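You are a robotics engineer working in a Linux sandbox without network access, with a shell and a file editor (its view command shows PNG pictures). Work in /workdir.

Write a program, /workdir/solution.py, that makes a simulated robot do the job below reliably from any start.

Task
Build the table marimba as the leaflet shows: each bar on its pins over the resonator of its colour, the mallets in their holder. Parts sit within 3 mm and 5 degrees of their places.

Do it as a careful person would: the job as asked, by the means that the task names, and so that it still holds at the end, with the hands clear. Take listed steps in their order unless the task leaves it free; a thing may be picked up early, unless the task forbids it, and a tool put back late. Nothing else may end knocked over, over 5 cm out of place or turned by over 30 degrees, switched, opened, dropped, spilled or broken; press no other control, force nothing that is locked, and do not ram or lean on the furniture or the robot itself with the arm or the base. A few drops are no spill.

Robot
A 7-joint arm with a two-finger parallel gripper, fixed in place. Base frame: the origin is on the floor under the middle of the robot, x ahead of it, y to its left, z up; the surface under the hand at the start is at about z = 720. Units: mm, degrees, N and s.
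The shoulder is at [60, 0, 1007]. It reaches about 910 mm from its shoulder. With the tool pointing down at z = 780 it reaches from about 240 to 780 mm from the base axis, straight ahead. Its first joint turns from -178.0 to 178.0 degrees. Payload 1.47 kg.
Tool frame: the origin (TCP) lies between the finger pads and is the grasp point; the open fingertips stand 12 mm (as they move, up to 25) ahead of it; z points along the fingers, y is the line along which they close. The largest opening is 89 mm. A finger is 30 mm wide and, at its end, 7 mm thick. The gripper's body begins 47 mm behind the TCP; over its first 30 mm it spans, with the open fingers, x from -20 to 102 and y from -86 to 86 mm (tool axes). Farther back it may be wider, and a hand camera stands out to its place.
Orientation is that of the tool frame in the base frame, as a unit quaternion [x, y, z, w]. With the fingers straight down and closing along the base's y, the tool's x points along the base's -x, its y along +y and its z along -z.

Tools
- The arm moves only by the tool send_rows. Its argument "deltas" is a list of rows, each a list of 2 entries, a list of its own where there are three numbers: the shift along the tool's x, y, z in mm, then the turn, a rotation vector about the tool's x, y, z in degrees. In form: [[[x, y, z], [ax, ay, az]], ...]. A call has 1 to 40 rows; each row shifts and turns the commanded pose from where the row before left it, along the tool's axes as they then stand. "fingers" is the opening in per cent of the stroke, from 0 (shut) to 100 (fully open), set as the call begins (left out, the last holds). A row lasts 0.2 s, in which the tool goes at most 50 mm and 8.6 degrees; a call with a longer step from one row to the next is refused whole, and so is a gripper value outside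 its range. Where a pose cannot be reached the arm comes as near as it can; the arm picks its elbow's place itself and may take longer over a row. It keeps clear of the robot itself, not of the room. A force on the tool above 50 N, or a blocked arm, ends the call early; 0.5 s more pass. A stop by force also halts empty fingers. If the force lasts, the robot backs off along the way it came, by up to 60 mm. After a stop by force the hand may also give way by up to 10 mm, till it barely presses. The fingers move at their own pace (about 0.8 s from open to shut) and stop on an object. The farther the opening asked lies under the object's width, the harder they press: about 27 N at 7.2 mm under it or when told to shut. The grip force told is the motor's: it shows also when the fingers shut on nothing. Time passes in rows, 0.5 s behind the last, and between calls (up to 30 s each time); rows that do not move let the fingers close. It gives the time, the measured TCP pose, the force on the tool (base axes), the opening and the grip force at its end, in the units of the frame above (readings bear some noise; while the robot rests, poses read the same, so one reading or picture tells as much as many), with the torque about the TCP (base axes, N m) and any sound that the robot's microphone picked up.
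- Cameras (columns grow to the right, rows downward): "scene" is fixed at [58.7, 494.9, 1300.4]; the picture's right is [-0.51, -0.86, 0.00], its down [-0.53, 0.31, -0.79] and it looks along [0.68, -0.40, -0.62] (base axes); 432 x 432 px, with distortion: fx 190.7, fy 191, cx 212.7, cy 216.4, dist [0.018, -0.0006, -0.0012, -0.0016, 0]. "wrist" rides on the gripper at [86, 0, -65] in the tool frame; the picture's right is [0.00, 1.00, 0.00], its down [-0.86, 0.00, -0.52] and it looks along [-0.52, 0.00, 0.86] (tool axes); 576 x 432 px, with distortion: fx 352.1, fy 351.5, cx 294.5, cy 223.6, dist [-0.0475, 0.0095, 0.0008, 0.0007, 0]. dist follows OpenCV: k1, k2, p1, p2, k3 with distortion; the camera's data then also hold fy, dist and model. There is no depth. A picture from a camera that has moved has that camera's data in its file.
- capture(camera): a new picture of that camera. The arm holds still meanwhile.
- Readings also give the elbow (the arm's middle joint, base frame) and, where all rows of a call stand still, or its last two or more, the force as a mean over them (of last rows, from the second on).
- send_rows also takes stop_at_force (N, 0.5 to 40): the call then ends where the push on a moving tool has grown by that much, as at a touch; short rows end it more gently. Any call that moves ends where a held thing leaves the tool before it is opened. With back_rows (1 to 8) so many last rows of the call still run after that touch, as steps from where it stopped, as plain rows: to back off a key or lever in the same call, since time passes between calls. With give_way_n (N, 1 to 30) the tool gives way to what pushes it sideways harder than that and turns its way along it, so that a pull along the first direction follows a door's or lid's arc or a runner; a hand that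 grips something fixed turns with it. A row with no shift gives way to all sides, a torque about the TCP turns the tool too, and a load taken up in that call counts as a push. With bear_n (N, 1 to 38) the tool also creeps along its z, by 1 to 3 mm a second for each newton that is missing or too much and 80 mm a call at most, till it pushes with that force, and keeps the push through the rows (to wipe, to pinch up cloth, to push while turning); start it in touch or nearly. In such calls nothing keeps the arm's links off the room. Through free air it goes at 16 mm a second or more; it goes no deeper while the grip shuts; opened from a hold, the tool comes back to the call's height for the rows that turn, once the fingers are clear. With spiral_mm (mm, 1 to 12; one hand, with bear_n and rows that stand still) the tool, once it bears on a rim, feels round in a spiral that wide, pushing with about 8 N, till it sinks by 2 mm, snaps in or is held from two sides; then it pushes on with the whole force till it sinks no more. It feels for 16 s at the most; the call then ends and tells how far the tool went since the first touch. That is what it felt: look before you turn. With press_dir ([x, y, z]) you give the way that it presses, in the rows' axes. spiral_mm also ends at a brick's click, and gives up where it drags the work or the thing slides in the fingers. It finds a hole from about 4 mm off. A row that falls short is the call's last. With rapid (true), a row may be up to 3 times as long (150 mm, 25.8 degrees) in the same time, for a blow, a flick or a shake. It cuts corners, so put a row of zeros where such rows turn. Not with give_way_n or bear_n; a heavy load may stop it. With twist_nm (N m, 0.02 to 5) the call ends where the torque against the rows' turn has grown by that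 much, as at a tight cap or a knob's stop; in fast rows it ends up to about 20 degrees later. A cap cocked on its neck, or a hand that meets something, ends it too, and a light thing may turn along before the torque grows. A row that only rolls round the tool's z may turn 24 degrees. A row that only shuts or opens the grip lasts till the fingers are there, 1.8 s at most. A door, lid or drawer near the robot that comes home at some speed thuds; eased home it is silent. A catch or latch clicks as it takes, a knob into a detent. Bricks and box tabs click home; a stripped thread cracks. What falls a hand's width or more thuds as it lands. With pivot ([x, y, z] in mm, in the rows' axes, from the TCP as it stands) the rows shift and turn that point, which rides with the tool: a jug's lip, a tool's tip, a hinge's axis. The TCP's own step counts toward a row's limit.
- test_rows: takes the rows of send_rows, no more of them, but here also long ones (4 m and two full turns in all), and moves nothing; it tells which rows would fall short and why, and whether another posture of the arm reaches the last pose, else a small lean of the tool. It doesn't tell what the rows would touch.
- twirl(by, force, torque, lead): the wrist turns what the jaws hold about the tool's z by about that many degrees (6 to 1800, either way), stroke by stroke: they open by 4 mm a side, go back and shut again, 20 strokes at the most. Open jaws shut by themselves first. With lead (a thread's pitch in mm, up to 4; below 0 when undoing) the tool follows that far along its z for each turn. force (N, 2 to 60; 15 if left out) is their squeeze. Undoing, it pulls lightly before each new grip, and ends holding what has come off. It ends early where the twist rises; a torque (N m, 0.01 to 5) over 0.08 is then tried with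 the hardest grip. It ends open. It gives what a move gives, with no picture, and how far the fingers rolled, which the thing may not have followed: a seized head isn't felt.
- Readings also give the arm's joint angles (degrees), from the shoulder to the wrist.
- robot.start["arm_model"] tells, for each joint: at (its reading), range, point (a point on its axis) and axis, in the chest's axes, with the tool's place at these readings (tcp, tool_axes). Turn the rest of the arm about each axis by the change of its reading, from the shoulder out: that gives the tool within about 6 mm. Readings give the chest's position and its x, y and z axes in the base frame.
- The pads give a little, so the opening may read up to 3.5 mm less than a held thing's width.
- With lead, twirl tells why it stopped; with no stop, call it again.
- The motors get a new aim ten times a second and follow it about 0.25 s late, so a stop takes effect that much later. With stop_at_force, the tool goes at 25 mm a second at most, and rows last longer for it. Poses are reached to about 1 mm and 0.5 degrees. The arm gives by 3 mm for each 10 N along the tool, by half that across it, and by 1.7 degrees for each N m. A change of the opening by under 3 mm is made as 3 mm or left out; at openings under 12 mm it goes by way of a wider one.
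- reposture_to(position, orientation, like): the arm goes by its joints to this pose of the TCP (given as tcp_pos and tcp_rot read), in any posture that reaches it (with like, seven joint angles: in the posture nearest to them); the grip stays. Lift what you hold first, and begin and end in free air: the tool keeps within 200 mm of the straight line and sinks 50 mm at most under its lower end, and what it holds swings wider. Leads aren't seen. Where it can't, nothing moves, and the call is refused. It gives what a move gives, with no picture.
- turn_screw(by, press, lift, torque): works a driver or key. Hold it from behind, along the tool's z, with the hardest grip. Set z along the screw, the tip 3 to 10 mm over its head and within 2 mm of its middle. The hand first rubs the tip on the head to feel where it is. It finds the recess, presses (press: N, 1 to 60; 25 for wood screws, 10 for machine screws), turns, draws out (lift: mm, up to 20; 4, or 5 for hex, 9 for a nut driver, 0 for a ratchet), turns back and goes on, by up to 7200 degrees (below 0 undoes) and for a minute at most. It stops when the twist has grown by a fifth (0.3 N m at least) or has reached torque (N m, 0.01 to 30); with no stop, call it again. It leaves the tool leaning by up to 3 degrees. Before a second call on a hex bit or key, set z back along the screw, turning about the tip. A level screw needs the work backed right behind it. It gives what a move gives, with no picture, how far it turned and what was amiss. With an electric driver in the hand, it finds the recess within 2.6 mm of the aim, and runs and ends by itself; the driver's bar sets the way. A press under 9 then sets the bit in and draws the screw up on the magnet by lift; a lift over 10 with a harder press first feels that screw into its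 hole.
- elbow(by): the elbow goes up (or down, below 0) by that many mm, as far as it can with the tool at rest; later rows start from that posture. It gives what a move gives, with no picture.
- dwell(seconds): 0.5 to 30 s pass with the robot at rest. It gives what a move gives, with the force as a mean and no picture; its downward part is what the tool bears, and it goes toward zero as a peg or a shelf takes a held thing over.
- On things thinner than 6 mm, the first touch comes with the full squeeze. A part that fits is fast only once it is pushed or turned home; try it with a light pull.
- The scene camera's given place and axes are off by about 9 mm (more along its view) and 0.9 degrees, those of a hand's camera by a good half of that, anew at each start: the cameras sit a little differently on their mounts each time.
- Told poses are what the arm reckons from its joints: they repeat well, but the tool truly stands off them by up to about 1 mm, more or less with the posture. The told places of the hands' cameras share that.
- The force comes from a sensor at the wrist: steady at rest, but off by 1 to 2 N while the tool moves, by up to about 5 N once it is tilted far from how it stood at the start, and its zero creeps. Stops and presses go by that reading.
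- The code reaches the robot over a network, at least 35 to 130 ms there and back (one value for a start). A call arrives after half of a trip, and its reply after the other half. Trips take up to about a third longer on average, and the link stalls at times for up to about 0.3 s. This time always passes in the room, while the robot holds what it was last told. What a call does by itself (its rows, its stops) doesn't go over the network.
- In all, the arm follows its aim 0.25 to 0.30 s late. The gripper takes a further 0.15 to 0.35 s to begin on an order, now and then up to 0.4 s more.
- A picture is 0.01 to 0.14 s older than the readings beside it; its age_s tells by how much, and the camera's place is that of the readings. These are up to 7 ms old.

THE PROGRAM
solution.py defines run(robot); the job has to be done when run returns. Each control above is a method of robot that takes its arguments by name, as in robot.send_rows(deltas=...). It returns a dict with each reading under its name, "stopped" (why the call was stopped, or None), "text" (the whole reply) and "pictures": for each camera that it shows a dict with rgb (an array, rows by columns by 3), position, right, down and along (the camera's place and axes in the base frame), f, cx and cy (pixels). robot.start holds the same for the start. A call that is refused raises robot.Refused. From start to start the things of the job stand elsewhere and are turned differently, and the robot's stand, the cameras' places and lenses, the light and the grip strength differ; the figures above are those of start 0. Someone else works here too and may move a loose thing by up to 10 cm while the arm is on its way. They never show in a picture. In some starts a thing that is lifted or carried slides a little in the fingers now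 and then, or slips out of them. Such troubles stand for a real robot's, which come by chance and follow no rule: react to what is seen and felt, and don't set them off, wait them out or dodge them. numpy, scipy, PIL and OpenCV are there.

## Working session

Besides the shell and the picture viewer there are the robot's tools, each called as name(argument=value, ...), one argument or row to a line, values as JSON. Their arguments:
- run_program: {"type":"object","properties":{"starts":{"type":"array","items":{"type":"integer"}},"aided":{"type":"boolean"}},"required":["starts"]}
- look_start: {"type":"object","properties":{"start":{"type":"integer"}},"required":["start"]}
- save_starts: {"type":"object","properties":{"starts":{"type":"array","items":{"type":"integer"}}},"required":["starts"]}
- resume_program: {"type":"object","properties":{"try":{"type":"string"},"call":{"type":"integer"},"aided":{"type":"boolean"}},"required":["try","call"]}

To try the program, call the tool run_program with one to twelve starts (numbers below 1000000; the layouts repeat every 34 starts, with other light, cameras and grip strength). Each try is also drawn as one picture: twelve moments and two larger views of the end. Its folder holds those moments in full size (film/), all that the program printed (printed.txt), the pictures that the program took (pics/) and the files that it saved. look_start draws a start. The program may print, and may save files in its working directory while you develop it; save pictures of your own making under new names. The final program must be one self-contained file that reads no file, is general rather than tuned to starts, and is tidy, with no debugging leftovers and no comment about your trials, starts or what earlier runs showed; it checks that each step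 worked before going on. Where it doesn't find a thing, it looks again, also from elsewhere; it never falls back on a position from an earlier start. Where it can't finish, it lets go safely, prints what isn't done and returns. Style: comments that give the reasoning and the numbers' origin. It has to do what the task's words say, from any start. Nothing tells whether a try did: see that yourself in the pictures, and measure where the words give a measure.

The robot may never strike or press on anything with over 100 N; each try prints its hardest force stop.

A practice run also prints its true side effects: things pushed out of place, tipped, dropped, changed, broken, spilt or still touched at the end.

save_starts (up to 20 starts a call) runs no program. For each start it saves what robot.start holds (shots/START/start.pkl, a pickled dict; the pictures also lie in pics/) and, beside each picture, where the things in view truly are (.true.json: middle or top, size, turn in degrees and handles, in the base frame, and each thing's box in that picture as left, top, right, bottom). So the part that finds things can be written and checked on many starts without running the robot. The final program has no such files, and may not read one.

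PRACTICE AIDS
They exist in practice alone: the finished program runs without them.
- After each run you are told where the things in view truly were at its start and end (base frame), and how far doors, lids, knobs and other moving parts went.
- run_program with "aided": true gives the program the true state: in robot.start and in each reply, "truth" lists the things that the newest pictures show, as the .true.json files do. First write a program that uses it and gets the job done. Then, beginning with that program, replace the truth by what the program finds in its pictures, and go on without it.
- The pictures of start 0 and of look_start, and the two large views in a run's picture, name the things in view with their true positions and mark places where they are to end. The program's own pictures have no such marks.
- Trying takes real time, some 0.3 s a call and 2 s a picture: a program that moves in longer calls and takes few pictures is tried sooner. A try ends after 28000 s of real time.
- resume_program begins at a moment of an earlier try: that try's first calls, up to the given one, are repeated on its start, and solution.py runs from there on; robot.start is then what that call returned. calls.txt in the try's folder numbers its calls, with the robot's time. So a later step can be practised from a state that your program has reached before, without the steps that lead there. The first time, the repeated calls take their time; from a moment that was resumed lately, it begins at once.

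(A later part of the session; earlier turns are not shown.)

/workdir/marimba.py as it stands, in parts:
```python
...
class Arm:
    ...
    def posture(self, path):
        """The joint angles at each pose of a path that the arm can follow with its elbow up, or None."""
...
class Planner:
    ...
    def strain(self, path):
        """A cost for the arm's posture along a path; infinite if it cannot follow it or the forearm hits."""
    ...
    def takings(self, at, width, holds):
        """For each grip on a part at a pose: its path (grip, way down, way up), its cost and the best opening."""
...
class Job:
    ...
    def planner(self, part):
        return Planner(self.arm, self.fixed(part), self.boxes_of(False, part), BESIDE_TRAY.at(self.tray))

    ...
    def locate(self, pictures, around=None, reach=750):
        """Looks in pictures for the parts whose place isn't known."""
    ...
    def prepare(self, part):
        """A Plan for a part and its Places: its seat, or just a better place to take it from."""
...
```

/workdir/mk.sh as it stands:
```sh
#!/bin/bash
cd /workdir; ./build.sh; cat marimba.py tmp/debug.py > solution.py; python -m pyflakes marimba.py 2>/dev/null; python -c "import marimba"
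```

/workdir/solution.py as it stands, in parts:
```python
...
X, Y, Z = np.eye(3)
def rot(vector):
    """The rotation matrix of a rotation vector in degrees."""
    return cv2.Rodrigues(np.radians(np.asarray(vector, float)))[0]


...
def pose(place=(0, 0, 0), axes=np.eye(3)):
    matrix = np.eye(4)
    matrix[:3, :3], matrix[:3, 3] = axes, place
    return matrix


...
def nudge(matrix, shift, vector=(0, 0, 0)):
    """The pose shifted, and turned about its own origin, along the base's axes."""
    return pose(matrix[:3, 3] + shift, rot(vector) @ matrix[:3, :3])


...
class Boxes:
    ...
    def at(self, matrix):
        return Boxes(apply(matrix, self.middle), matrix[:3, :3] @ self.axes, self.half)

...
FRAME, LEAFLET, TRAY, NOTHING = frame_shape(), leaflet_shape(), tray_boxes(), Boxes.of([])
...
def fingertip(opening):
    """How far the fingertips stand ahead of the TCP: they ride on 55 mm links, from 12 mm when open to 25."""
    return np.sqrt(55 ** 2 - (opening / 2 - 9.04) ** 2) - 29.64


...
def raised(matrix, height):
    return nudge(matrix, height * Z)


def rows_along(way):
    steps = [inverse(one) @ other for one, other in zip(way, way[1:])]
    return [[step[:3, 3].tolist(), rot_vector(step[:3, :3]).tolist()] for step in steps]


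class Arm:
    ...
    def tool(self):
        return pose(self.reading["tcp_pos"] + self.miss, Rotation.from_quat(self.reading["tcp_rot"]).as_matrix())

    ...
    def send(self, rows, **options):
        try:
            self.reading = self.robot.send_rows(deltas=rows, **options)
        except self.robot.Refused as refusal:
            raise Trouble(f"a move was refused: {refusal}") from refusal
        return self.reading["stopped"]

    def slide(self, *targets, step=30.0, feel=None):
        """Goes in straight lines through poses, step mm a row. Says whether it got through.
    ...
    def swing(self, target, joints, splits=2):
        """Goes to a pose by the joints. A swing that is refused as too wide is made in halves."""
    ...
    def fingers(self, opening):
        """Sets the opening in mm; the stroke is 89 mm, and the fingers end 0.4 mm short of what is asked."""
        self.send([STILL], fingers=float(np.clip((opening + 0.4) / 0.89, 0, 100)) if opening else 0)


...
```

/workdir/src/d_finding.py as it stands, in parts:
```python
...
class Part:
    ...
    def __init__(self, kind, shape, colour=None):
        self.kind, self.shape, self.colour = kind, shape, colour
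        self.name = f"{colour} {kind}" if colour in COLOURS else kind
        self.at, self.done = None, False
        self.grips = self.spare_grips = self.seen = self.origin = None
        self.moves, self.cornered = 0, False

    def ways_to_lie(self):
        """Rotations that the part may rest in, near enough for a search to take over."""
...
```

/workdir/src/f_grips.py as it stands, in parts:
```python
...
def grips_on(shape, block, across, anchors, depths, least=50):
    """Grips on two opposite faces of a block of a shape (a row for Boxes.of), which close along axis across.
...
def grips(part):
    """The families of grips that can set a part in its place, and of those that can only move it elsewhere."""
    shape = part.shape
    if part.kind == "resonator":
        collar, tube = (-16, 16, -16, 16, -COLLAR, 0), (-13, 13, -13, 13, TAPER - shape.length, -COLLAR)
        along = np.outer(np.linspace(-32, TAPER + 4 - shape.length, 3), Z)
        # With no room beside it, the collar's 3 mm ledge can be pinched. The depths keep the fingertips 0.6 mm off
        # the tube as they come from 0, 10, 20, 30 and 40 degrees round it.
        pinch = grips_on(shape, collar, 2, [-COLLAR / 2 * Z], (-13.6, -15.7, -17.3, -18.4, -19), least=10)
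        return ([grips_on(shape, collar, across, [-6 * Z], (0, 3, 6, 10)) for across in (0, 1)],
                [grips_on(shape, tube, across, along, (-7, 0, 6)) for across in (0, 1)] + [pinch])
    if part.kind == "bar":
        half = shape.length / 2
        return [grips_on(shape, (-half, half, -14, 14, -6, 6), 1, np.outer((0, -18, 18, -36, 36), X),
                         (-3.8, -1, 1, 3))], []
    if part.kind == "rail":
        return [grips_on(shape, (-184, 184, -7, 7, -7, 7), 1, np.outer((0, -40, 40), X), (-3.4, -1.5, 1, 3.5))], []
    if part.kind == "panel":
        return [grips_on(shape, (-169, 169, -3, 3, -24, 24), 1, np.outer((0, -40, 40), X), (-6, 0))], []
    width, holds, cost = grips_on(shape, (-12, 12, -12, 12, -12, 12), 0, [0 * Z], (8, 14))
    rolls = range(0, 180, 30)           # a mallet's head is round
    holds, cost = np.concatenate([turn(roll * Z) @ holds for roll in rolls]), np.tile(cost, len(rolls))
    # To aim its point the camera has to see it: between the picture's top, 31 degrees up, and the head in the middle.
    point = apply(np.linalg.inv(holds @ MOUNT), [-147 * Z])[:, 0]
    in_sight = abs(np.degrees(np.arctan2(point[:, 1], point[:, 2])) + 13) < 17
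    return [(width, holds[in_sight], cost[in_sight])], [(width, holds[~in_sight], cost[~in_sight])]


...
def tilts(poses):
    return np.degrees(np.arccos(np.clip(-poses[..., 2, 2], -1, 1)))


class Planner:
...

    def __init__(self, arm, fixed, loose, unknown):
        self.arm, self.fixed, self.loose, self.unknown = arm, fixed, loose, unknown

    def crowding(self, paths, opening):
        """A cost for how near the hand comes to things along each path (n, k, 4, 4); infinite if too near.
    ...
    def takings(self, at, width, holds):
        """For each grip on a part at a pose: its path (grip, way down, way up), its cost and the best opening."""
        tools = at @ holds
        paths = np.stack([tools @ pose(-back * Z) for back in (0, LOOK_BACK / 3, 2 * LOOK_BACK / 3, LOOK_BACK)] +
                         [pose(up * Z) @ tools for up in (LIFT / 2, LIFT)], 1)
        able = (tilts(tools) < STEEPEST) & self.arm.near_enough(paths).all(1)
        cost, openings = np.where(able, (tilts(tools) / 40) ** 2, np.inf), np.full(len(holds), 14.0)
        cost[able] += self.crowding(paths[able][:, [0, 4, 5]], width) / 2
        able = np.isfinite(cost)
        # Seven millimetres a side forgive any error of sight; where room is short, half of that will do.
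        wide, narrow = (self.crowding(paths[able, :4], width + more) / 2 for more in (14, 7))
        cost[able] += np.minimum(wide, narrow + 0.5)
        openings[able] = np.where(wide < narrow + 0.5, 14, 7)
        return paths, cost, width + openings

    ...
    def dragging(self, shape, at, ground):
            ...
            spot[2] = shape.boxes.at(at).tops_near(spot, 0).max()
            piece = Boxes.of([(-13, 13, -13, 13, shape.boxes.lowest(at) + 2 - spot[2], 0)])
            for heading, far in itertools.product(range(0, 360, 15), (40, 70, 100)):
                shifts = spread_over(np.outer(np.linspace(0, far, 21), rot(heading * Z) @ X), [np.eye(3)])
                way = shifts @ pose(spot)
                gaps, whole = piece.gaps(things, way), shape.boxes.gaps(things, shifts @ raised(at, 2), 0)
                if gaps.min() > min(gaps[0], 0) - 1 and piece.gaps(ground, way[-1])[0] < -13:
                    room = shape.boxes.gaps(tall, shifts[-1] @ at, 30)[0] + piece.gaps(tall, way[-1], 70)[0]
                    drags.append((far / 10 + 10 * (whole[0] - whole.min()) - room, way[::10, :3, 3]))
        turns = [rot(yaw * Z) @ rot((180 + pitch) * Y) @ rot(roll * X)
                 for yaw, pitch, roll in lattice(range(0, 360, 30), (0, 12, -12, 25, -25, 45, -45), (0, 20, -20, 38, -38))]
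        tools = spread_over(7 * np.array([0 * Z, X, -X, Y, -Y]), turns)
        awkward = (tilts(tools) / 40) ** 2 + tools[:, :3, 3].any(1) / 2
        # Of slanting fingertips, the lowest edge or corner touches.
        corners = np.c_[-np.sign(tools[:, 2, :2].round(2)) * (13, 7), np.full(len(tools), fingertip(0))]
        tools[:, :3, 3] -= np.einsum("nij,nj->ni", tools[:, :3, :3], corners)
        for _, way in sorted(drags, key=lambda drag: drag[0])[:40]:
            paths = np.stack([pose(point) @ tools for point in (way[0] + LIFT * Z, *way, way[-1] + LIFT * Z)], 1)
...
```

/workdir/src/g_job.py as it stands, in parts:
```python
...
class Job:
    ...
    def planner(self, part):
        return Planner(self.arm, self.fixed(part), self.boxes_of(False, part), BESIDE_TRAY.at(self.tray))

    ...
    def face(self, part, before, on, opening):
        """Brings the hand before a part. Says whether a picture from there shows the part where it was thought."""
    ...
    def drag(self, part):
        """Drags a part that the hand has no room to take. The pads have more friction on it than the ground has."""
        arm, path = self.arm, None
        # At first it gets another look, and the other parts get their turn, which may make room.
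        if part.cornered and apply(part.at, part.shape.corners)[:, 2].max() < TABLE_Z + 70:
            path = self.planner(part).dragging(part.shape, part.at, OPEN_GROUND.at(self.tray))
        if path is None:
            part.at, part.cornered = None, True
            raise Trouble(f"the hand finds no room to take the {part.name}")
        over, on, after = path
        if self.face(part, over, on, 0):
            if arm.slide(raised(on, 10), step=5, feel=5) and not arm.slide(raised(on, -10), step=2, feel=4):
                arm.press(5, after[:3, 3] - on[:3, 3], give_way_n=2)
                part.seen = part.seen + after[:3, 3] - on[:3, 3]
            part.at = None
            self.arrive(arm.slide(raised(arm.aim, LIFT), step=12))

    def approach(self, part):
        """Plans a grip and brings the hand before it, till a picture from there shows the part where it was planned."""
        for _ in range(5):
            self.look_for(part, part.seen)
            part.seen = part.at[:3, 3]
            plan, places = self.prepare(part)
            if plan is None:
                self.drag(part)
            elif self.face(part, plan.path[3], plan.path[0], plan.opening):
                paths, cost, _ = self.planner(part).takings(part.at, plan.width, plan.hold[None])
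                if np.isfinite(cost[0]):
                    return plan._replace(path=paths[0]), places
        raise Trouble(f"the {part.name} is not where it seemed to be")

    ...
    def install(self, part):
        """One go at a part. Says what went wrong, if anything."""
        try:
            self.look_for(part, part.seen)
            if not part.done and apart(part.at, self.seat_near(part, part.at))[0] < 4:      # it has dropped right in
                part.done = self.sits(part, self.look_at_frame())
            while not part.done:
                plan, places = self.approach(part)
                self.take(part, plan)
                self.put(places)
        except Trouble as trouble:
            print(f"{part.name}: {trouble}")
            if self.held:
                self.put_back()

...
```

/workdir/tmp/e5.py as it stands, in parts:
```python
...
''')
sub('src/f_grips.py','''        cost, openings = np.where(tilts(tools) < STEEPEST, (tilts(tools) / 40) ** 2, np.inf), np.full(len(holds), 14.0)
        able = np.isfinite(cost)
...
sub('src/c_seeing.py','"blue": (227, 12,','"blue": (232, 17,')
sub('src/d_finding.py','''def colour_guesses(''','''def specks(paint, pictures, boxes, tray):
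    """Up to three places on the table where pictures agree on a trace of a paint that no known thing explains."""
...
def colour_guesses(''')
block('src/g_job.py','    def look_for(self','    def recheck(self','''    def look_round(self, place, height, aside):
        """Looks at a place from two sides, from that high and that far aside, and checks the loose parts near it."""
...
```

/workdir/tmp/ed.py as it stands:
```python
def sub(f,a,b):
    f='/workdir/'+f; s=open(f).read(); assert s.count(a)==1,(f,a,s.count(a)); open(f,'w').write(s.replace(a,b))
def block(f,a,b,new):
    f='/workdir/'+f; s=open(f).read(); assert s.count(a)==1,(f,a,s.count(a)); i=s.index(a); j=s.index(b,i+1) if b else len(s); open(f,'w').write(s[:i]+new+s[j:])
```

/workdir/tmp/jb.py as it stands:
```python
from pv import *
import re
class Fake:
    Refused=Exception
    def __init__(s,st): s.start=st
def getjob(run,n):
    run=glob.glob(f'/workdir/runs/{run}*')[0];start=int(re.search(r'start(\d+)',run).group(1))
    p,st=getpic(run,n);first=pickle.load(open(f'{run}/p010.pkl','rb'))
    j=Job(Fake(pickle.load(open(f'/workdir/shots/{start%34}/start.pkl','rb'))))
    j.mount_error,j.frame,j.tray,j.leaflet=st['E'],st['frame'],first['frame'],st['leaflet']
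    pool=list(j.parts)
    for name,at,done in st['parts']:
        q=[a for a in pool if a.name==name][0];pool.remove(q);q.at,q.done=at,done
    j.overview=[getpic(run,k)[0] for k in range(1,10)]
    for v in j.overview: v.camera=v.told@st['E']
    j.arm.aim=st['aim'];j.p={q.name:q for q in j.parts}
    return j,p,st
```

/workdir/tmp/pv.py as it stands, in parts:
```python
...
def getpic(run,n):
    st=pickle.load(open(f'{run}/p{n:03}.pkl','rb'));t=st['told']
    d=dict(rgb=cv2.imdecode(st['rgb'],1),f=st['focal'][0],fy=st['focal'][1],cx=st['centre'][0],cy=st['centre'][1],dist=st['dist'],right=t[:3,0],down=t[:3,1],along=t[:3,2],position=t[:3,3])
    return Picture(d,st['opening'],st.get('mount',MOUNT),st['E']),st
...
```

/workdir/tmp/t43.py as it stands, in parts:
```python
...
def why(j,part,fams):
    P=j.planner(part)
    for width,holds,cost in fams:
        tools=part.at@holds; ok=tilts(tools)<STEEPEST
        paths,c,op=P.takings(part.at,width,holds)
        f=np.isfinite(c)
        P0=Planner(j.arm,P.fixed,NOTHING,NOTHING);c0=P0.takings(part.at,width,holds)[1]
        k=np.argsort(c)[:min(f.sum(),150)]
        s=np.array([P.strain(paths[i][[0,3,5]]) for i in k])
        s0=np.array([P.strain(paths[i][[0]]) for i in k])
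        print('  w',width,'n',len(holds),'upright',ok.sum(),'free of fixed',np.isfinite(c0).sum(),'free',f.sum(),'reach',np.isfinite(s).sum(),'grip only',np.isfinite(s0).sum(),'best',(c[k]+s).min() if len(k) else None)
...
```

```bash
cd /workdir && export OMP_NUM_THREADS=1 OPENBLAS_NUM_THREADS=1; grep -n "\[90[0-9]\]\|\[91[0-9]\]" runs/031_start45/log.txt | cut -c1-200; grep -n "\[770\]" runs/031_start45/log.txt | cut -c1-300;  cat > tmp/e1.py <<'EOF'
from ed import *
sub('src/f_grips.py','''        half = shape.length / 2
        return [grips_on(shape, (-half, half, -14, 14, -6, 6), 1, np.outer((0, -18, 18, -36, 36), X),
                         (-3.8, -1, 1, 3))], []
''','''        half = shape.length / 2
        along = np.outer((0, -18, 18, -36, 36, 10 - half, half - 10), X)
        return [grips_on(shape, (-half, half, -14, 14, -6, 6), 1, along, (-3.8, -1, 1, 3))], []
''')
EOF
cd tmp && python e1.py && cd .. && ./mk.sh; cd tmp; cat > t46.py <<'EOF'
from t43 import *
j,p,st=getjob('026_start45',92);part=j.p['yellow bar']
why(j,part,grips(part)[0]);pl,_=j.prepare(part);print(pl and (pl.cost,pl.hold[:3,3],tilts(pl.path[0]),j.arm.posture(pl.path[[0,3,5]])))
EOF
python t46.py
```

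```text
110:[906]   pic 32 lag [-0.01 -0.14  0.07 -0.06  0.05 -0.03] q [  67.  -25.  -46.  171. -128.   27.  -33.]
111:[906]   approach: moved [-0.73 -3.61  0.21  3.45  0.21 -0.39]
112:[913]   took: width 27.9 28.2 F [-1.5, -0.5, 0.6]
113:[913]   ! travel there is no free way
114:[913]   ! line_up there is no free way
115:[913]   ! put there is no free way
116:[913]   ! travel there is no free way
73:[770]   stop: stopped in row 14: the force on the tool passed its limit at 50 N (the readings are from after the stop); the commanded pose is now the measured one F [-1.9, 0.1, 0.8] T [-0.04, -0.25, 0.04] w 0.0
74:[770]   PRESS (array([-100.,    0.,    0.]),) {'give_way_n': 2} [383.69 174.92 771.7 ] F [-1.9, 0.1, 0.8]Traceback (most recent call last):
  File "/workdir/tmp/t46.py", line 3, in <module>
    why(j,part,grips(part)[0]);pl,_=j.prepare(part);print(pl and (pl.cost,pl.hold[:3,3],tilts(pl.path[0]),j.arm.posture(pl.path[[0,3,5]])))
    ~~~^^^^^^^^^^^^^^^^^^^^^^^
  File "/workdir/tmp/t43.py", line 5, in why
    tools=part.at@holds; ok=tilts(tools)<STEEPEST
          ~~~~~~~^~~~~~
ValueError: matmul: Input operand 0 does not have enough dimensions (has 0, gufunc core with signature (n?,k),(k,m?)->(n?,m?) requires 1)
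```

```bash
cd /workdir/tmp && export OMP_NUM_THREADS=1 OPENBLAS_NUM_THREADS=1; cat > t46.py <<'EOF'
from t43 import *
run='026_start45'
j,p,st=getjob(run,103);part=j.p['yellow bar']
j.locate([getpic('/workdir/runs/'+run,k)[0] for k in (98,99,103,104)],None)
why(j,part,grips(part)[0]);pl,_=j.prepare(part);print(pl and (pl.cost,pl.hold[:3,3],tilts(pl.path[0]),j.arm.posture(pl.path[[0,3,5]])))
P=j.planner(part);w,holds,c=part.grips[0];paths,cc,op=P.takings(part.at,w,holds)
for k in np.argsort(cc+c)[:12]:
    q=j.arm.posture(paths[k][[0,3,5]]);q0=j.arm.posture(paths[k][[0]])
    print(round(cc[k],1),round(c[k],1),holds[k][:3,3].round(),paths[k][0][:3,[0,2]].T.round(2).ravel(),q0 is not None and q0.round(),q is not None,P.strain(paths[k][[0,3,5]]))
EOF
python t46.py
```

```text
  w 28.0 n 4736 upright 1984 free of fixed 98 free 98 reach 6 grip only 7 best 1.8484514256204378
(np.float64(5.608773990886559), array([-65.96,   0.  ,  24.14]), np.float64(18.40211422895893), array([[ -8.79,   3.07,  35.  , 155.88,  48.1 ,  20.3 , 162.69],
       [-15.87, -16.3 ,  35.  , 156.18,  44.04,  40.51, 165.41],
       [-10.34,  -8.56,  35.  , 155.99,  45.04,  31.68, 167.57]]))
1.2 2.0 [-47.   0.  25.] [-0.99  0.08 -0.14  0.16  0.31 -0.94] False False inf
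0.8 2.5 [-63.   0.  25.] [-0.99  0.08 -0.14  0.16  0.31 -0.94] False False inf
1.4 2.2 [-63.   0.  23.] [-0.99  0.08 -0.14  0.16  0.31 -0.94] False False inf
0.7 2.9 [-66.   0.  24.] [-1.    0.03  0.02 -0.01  0.32 -0.95] [[ 27.   3.   0. 156.  51.  22. 161.]] True 1.5251138495013739
1.2 2.4 [-66.   0.  22.] [-1.    0.03  0.02 -0.01  0.32 -0.95] [[ 27.   3.   0. 155.  52.  21. 160.]] True 1.574588755396846
2.0 1.7 [-27.   0.  25.] [-0.94  0.14 -0.3   0.33  0.29 -0.9 ] False False inf
0.7 3.0 [-48.   0.  27.] [-0.99  0.08 -0.14  0.16  0.31 -0.94] False False inf
1.0 2.7 [-70.   0.  24.] [-0.99  0.08 -0.14  0.16  0.31 -0.94] False False inf
1.8 2.0 [-34.   0.  25.] [-0.94  0.14 -0.3   0.33  0.29 -0.9 ] False False inf
0.6 3.3 [-64.   0.  27.] [-0.99  0.08 -0.14  0.16  0.31 -0.94] False False inf
1.8 2.1 [-14.   0.  25.] [-0.87  0.18 -0.46  0.49  0.26 -0.83] False False inf
1.5 2.4 [-52.   0.  25.] [-0.94  0.14 -0.3   0.33  0.29 -0.9 ] False False inf
```

```bash
cd /workdir && export OMP_NUM_THREADS=1 OPENBLAS_NUM_THREADS=1; cat > tmp/e1.py <<'EOF'
from ed import *
sub('src/f_grips.py','''    def __init__(self, arm, fixed, loose, unknown):
        self.arm, self.fixed, self.loose, self.unknown = arm, fixed, loose, unknown
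''','''    def __init__(self, arm, fixed, loose, unknown, failed):
        self.arm, self.fixed, self.loose, self.unknown, self.failed = arm, fixed, loose, unknown, failed
''')
sub('src/f_grips.py','''        cost[able] += self.crowding(paths[able][:, [0, 4, 5]], width) / 2
''','''        for failed in self.failed:      # a grip within 25 mm and some 20 degrees of one that failed may fail again
            cost += 3 * (np.linalg.norm((tools - failed)[:, :3] * (36, 36, 36, 1), axis=(1, 2)) < 25)
        cost[able] += self.crowding(paths[able][:, [0, 4, 5]], width) / 2
''')
sub('src/f_grips.py','''                    drags.append((far / 10 + 3 * (whole''' if 0 else '''                    drags.append((far / 10 + 10 * (whole[0] - whole.min()) - room, way[::10, :3, 3]))
''','''                    again = sum(np.linalg.norm((failed - way[-1])[:2, 3]) < 50 for failed in self.failed)
                    drags.append((far / 10 + 10 * (whole[0] - whole.min()) + 100 * again - room, way[::10, :3, 3]))
''')
sub('src/g_job.py','BESIDE_TRAY.at(self.tray))','BESIDE_TRAY.at(self.tray), part.failed)')
sub('src/d_finding.py','''        self.moves, self.cornered = 0, False
''','''        self.moves, self.cornered = 0, False
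        self.failed = []        # the tool's poses in grips and drags that came to nothing
''')
sub('src/g_job.py','''            plan, places = self.prepare(part)
            if plan is None:
                self.drag(part)
            elif self.face(part, plan.path[3], plan.path[0], plan.opening):
                paths, cost, _ = self.planner(part).takings(part.at, plan.width, plan.hold[None])
''','''            plan, places = self.prepare(part)
            self.plan = plan
            if plan is None:
                self.drag(part)
            elif self.face(part, plan.path[3], plan.path[0], plan.opening):
                paths, cost, _ = self.planner(part).takings(part.at, plan.width, plan.hold[None])
''')
sub('src/g_job.py','''        """One go at a part. Says what went wrong, if anything."""
        try:
''','''        """One go at a part. Says what went wrong, if anything."""
        self.plan = None
        try:
''')
sub('src/g_job.py','''            print(f"{part.name}: {trouble}")
''','''            print(f"{part.name}: {trouble}")
            part.failed += [self.plan.path[0]] if self.plan else []
''')
sub('src/g_job.py','''        over, on, after = path
''','''        over, on, after = path
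        part.failed.append(after)       # if the part is dragged again, it did fail
''')
sub('tmp/t43.py','NOTHING,NOTHING)','NOTHING,NOTHING,[])')
EOF
cd tmp && python e1.py && cd .. && ./mk.sh; cat >> solution.py <<'EOF'

def run(robot):
    j=Job(robot);arm=j.arm
    def truth():
        r=robot.capture(camera="scene")['truth']
        r=r['things'] if isinstance(r,dict) else r
        return {t['name']:t for t in r}
    arm.fingers(0)
    for k in ('yellow marimba bar',):
      for (pitch,kw),sh in zip(((0,dict(stop_at_force=12)),(25,dict(stop_at_force=12)),(0,dict(give_way_n=2)),(25,dict(give_way_n=5)),(0,dict(give_way_n=5,stop_at_force=12)),(25,dict(give_way_n=2))),(1,-1,1,-1,1,-1,1)):
        t=truth()[k];m=np.array(t['centre'],float)
        top=m+(6 if 'bar' in k else 14)*Z
        R=rot((180-pitch)*Y)@rot(180*Z)
        corner=np.r_[-np.sign(R[2,:2].round(2))*(13,7),fingertip(0)]
        on=pose(top-R@corner,R)
        hi=raised(on,130)
        arm.swing(raised(hi,100),arm.posture([raised(hi,100)])[0]);arm.slide(raised(on,10),step=30);arm.slide(raised(on,-10),step=2,feel=4)
        z=arm.tool[2,3]-on[2,3]
        way=[nudge(arm.aim,s*sh*20*rot((t['yaw']+90)*Z)@X) for s in np.linspace(0,1,11)]
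        try: r=arm.send(rows_along(way),bear_n=8,press_dir=(-Z@arm.aim[:3,:3]).tolist(),**kw)
        except Trouble as e: r=str(e)
        F=arm.reading['force'];d=arm.tool[:3,3]-on[:3,3];arm.aim=arm.tool
        arm.slide(raised(on,230))
        print(pitch,kw,r,'touch',round(z,1),'tool',d.round(1),F,'part',np.array(truth()[k]['centre'])-m)
EOF
```

```text
(no output)
```

run_program(
  starts=[4],
  aided=true,
)

```text
start 4: the program ran to its end; ended at 73 s after 43 calls; force stops 0; side effects: none; picture: runs/032_start4/film.png
truly, at the start (base frame, mm): red resonator middle [631.0, 327.0, 743.0], turned -159.0 degrees; red marimba bar middle [393.0, -300.0, 742.0], turned -90.0 degrees; orange resonator middle [540.0, -245.0, 777.0], turned -90.0 degrees; orange marimba bar middle [393.0, 255.0, 742.0], turned -90.0 degrees; yellow resonator middle [632.0, 452.0, 773.0], turned -79.0 degrees; yellow marimba bar middle [511.0, 480.0, 726.0], turned 93.0 degrees; green resonator middle [615.0, -373.0, 769.0], turned -20.0 degrees; green marimba bar middle [393.0, -245.0, 742.0], turned -90.0 degrees; teal resonator middle [626.0, 236.0, 765.0], turned 121.0 degrees; teal marimba bar middle [370.0, 482.0, 736.0], turned 142.0 degrees; blue resonator middle [609.0, -293.0, 761.0], turned 6.0 degrees; blue marimba bar middle [366.0, -389.0, 735.0], turned 141.0 degrees; purple resonator middle [618.0, 399.0, 757.0], turned -17.0 degrees; purple marimba bar middle [403.0, 373.0, 742.0], turned 109.0 degrees; inlaid front panel middle [401.0, 10.0, 753.0], turned -90.0 degrees; pin rail middle [357.0, 10.0, 745.0], turned -90.0 degrees
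truly, at the end (base frame, mm): red resonator middle [631.0, 327.0, 743.0], turned -159.0 degrees; red marimba bar middle [393.0, -300.0, 742.0], turned -90.0 degrees; orange resonator middle [540.0, -245.0, 777.0], turned -90.0 degrees; orange marimba bar middle [393.0, 255.0, 742.0], turned -90.0 degrees; yellow resonator middle [632.0, 452.0, 773.0], turned -79.0 degrees; yellow marimba bar middle [513.0, 488.0, 726.0], turned 93.0 degrees; green resonator middle [615.0, -373.0, 769.0], turned -20.0 degrees; green marimba bar middle [393.0, -245.0, 742.0], turned -90.0 degrees; teal resonator middle [626.0, 236.0, 765.0], turned 121.0 degrees; teal marimba bar middle [370.0, 482.0, 736.0], turned 142.0 degrees; blue resonator middle [609.0, -293.0, 761.0], turned 6.0 degrees; blue marimba bar middle [366.0, -389.0, 735.0], turned 141.0 degrees; purple resonator middle [618.0, 399.0, 757.0], turned -17.0 degrees; purple marimba bar middle [403.0, 373.0, 742.0], turned 109.0 degrees; inlaid front panel middle [401.0, 10.0, 753.0], turned -90.0 degrees; pin rail middle [357.0, 10.0, 745.0], turned -90.0 degrees
0 {'stop_at_force': 12} None touch -0.2 tool [-16.8   1.4  -0.1] [1.8, 0.8, 8.8] part [-18.  -1.   0.]
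25 {'stop_at_force': 12} stopped in row 9: the force on the tool changed by as much as was asked; the commanded pose now lies on the row's line, as far along as the tool got touch 0.5 tool [13.5  3.1  0.9] [0.1, -0.6, 1.1] part [14.  3.  0.]
0 {'give_way_n': 2} None touch -0.1 tool [-15.6   0.   -0.2] [3.1, 0.1, 8.1] part [-16.   0.   0.]
25 {'give_way_n': 5} None touch 0.8 tool [20.   3.7  0.7] [-2.3, 0.1, 8.0] part [20.  4.  0.]
0 {'give_way_n': 5, 'stop_at_force': 12} None touch -0.3 tool [-16.1   0.1  -0.1] [3.2, 0.7, 7.7] part [-18.  -1.   0.]
25 {'give_way_n': 2} None touch 0.7 tool [19.5  3.7  0.6] [-2.6, -0.6, 8.0] part [20.  3.  0.]
```

```bash
cd /workdir && sed -i 's/on\[:3, 3\], give_way_n=2)/on[:3, 3], give_way_n=2, stop_at_force=20)/' src/g_job.py && grep -n "stop_at_force=20" src/g_job.py && ./mk.sh; cat tmp/lg.sh
```

```text
362:                arm.press(5, after[:3, 3] - on[:3, 3], give_way_n=2, stop_at_force=20)
#!/bin/bash
# brief log: only what is unusual
for r in "$@"; do for d in /workdir/runs/$r*; do echo "== $(basename $d) $(tail -1 $d/log.txt)"
sed 's/  */ /g' $d/log.txt | awk '/ cost /{cur=$0; shown=0; if ($0 ~ /final False/ || $0 !~ /drop 0/ || $0 !~ /cost [0-5]\./) {sub(/ hold.*/,""); print; shown=1}; next} /PRESS|RUBBED|NOT |! (put|take|approach|find)|FRAME|stop:|text:|swing|Error|missing \[.+\]/{ if(!shown && cur!=""){c=cur; sub(/ hold.*/,"",c); print c; shown=1}; print}' | cut -c1-${W:-125} | head -${N:-40}; done; done
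```

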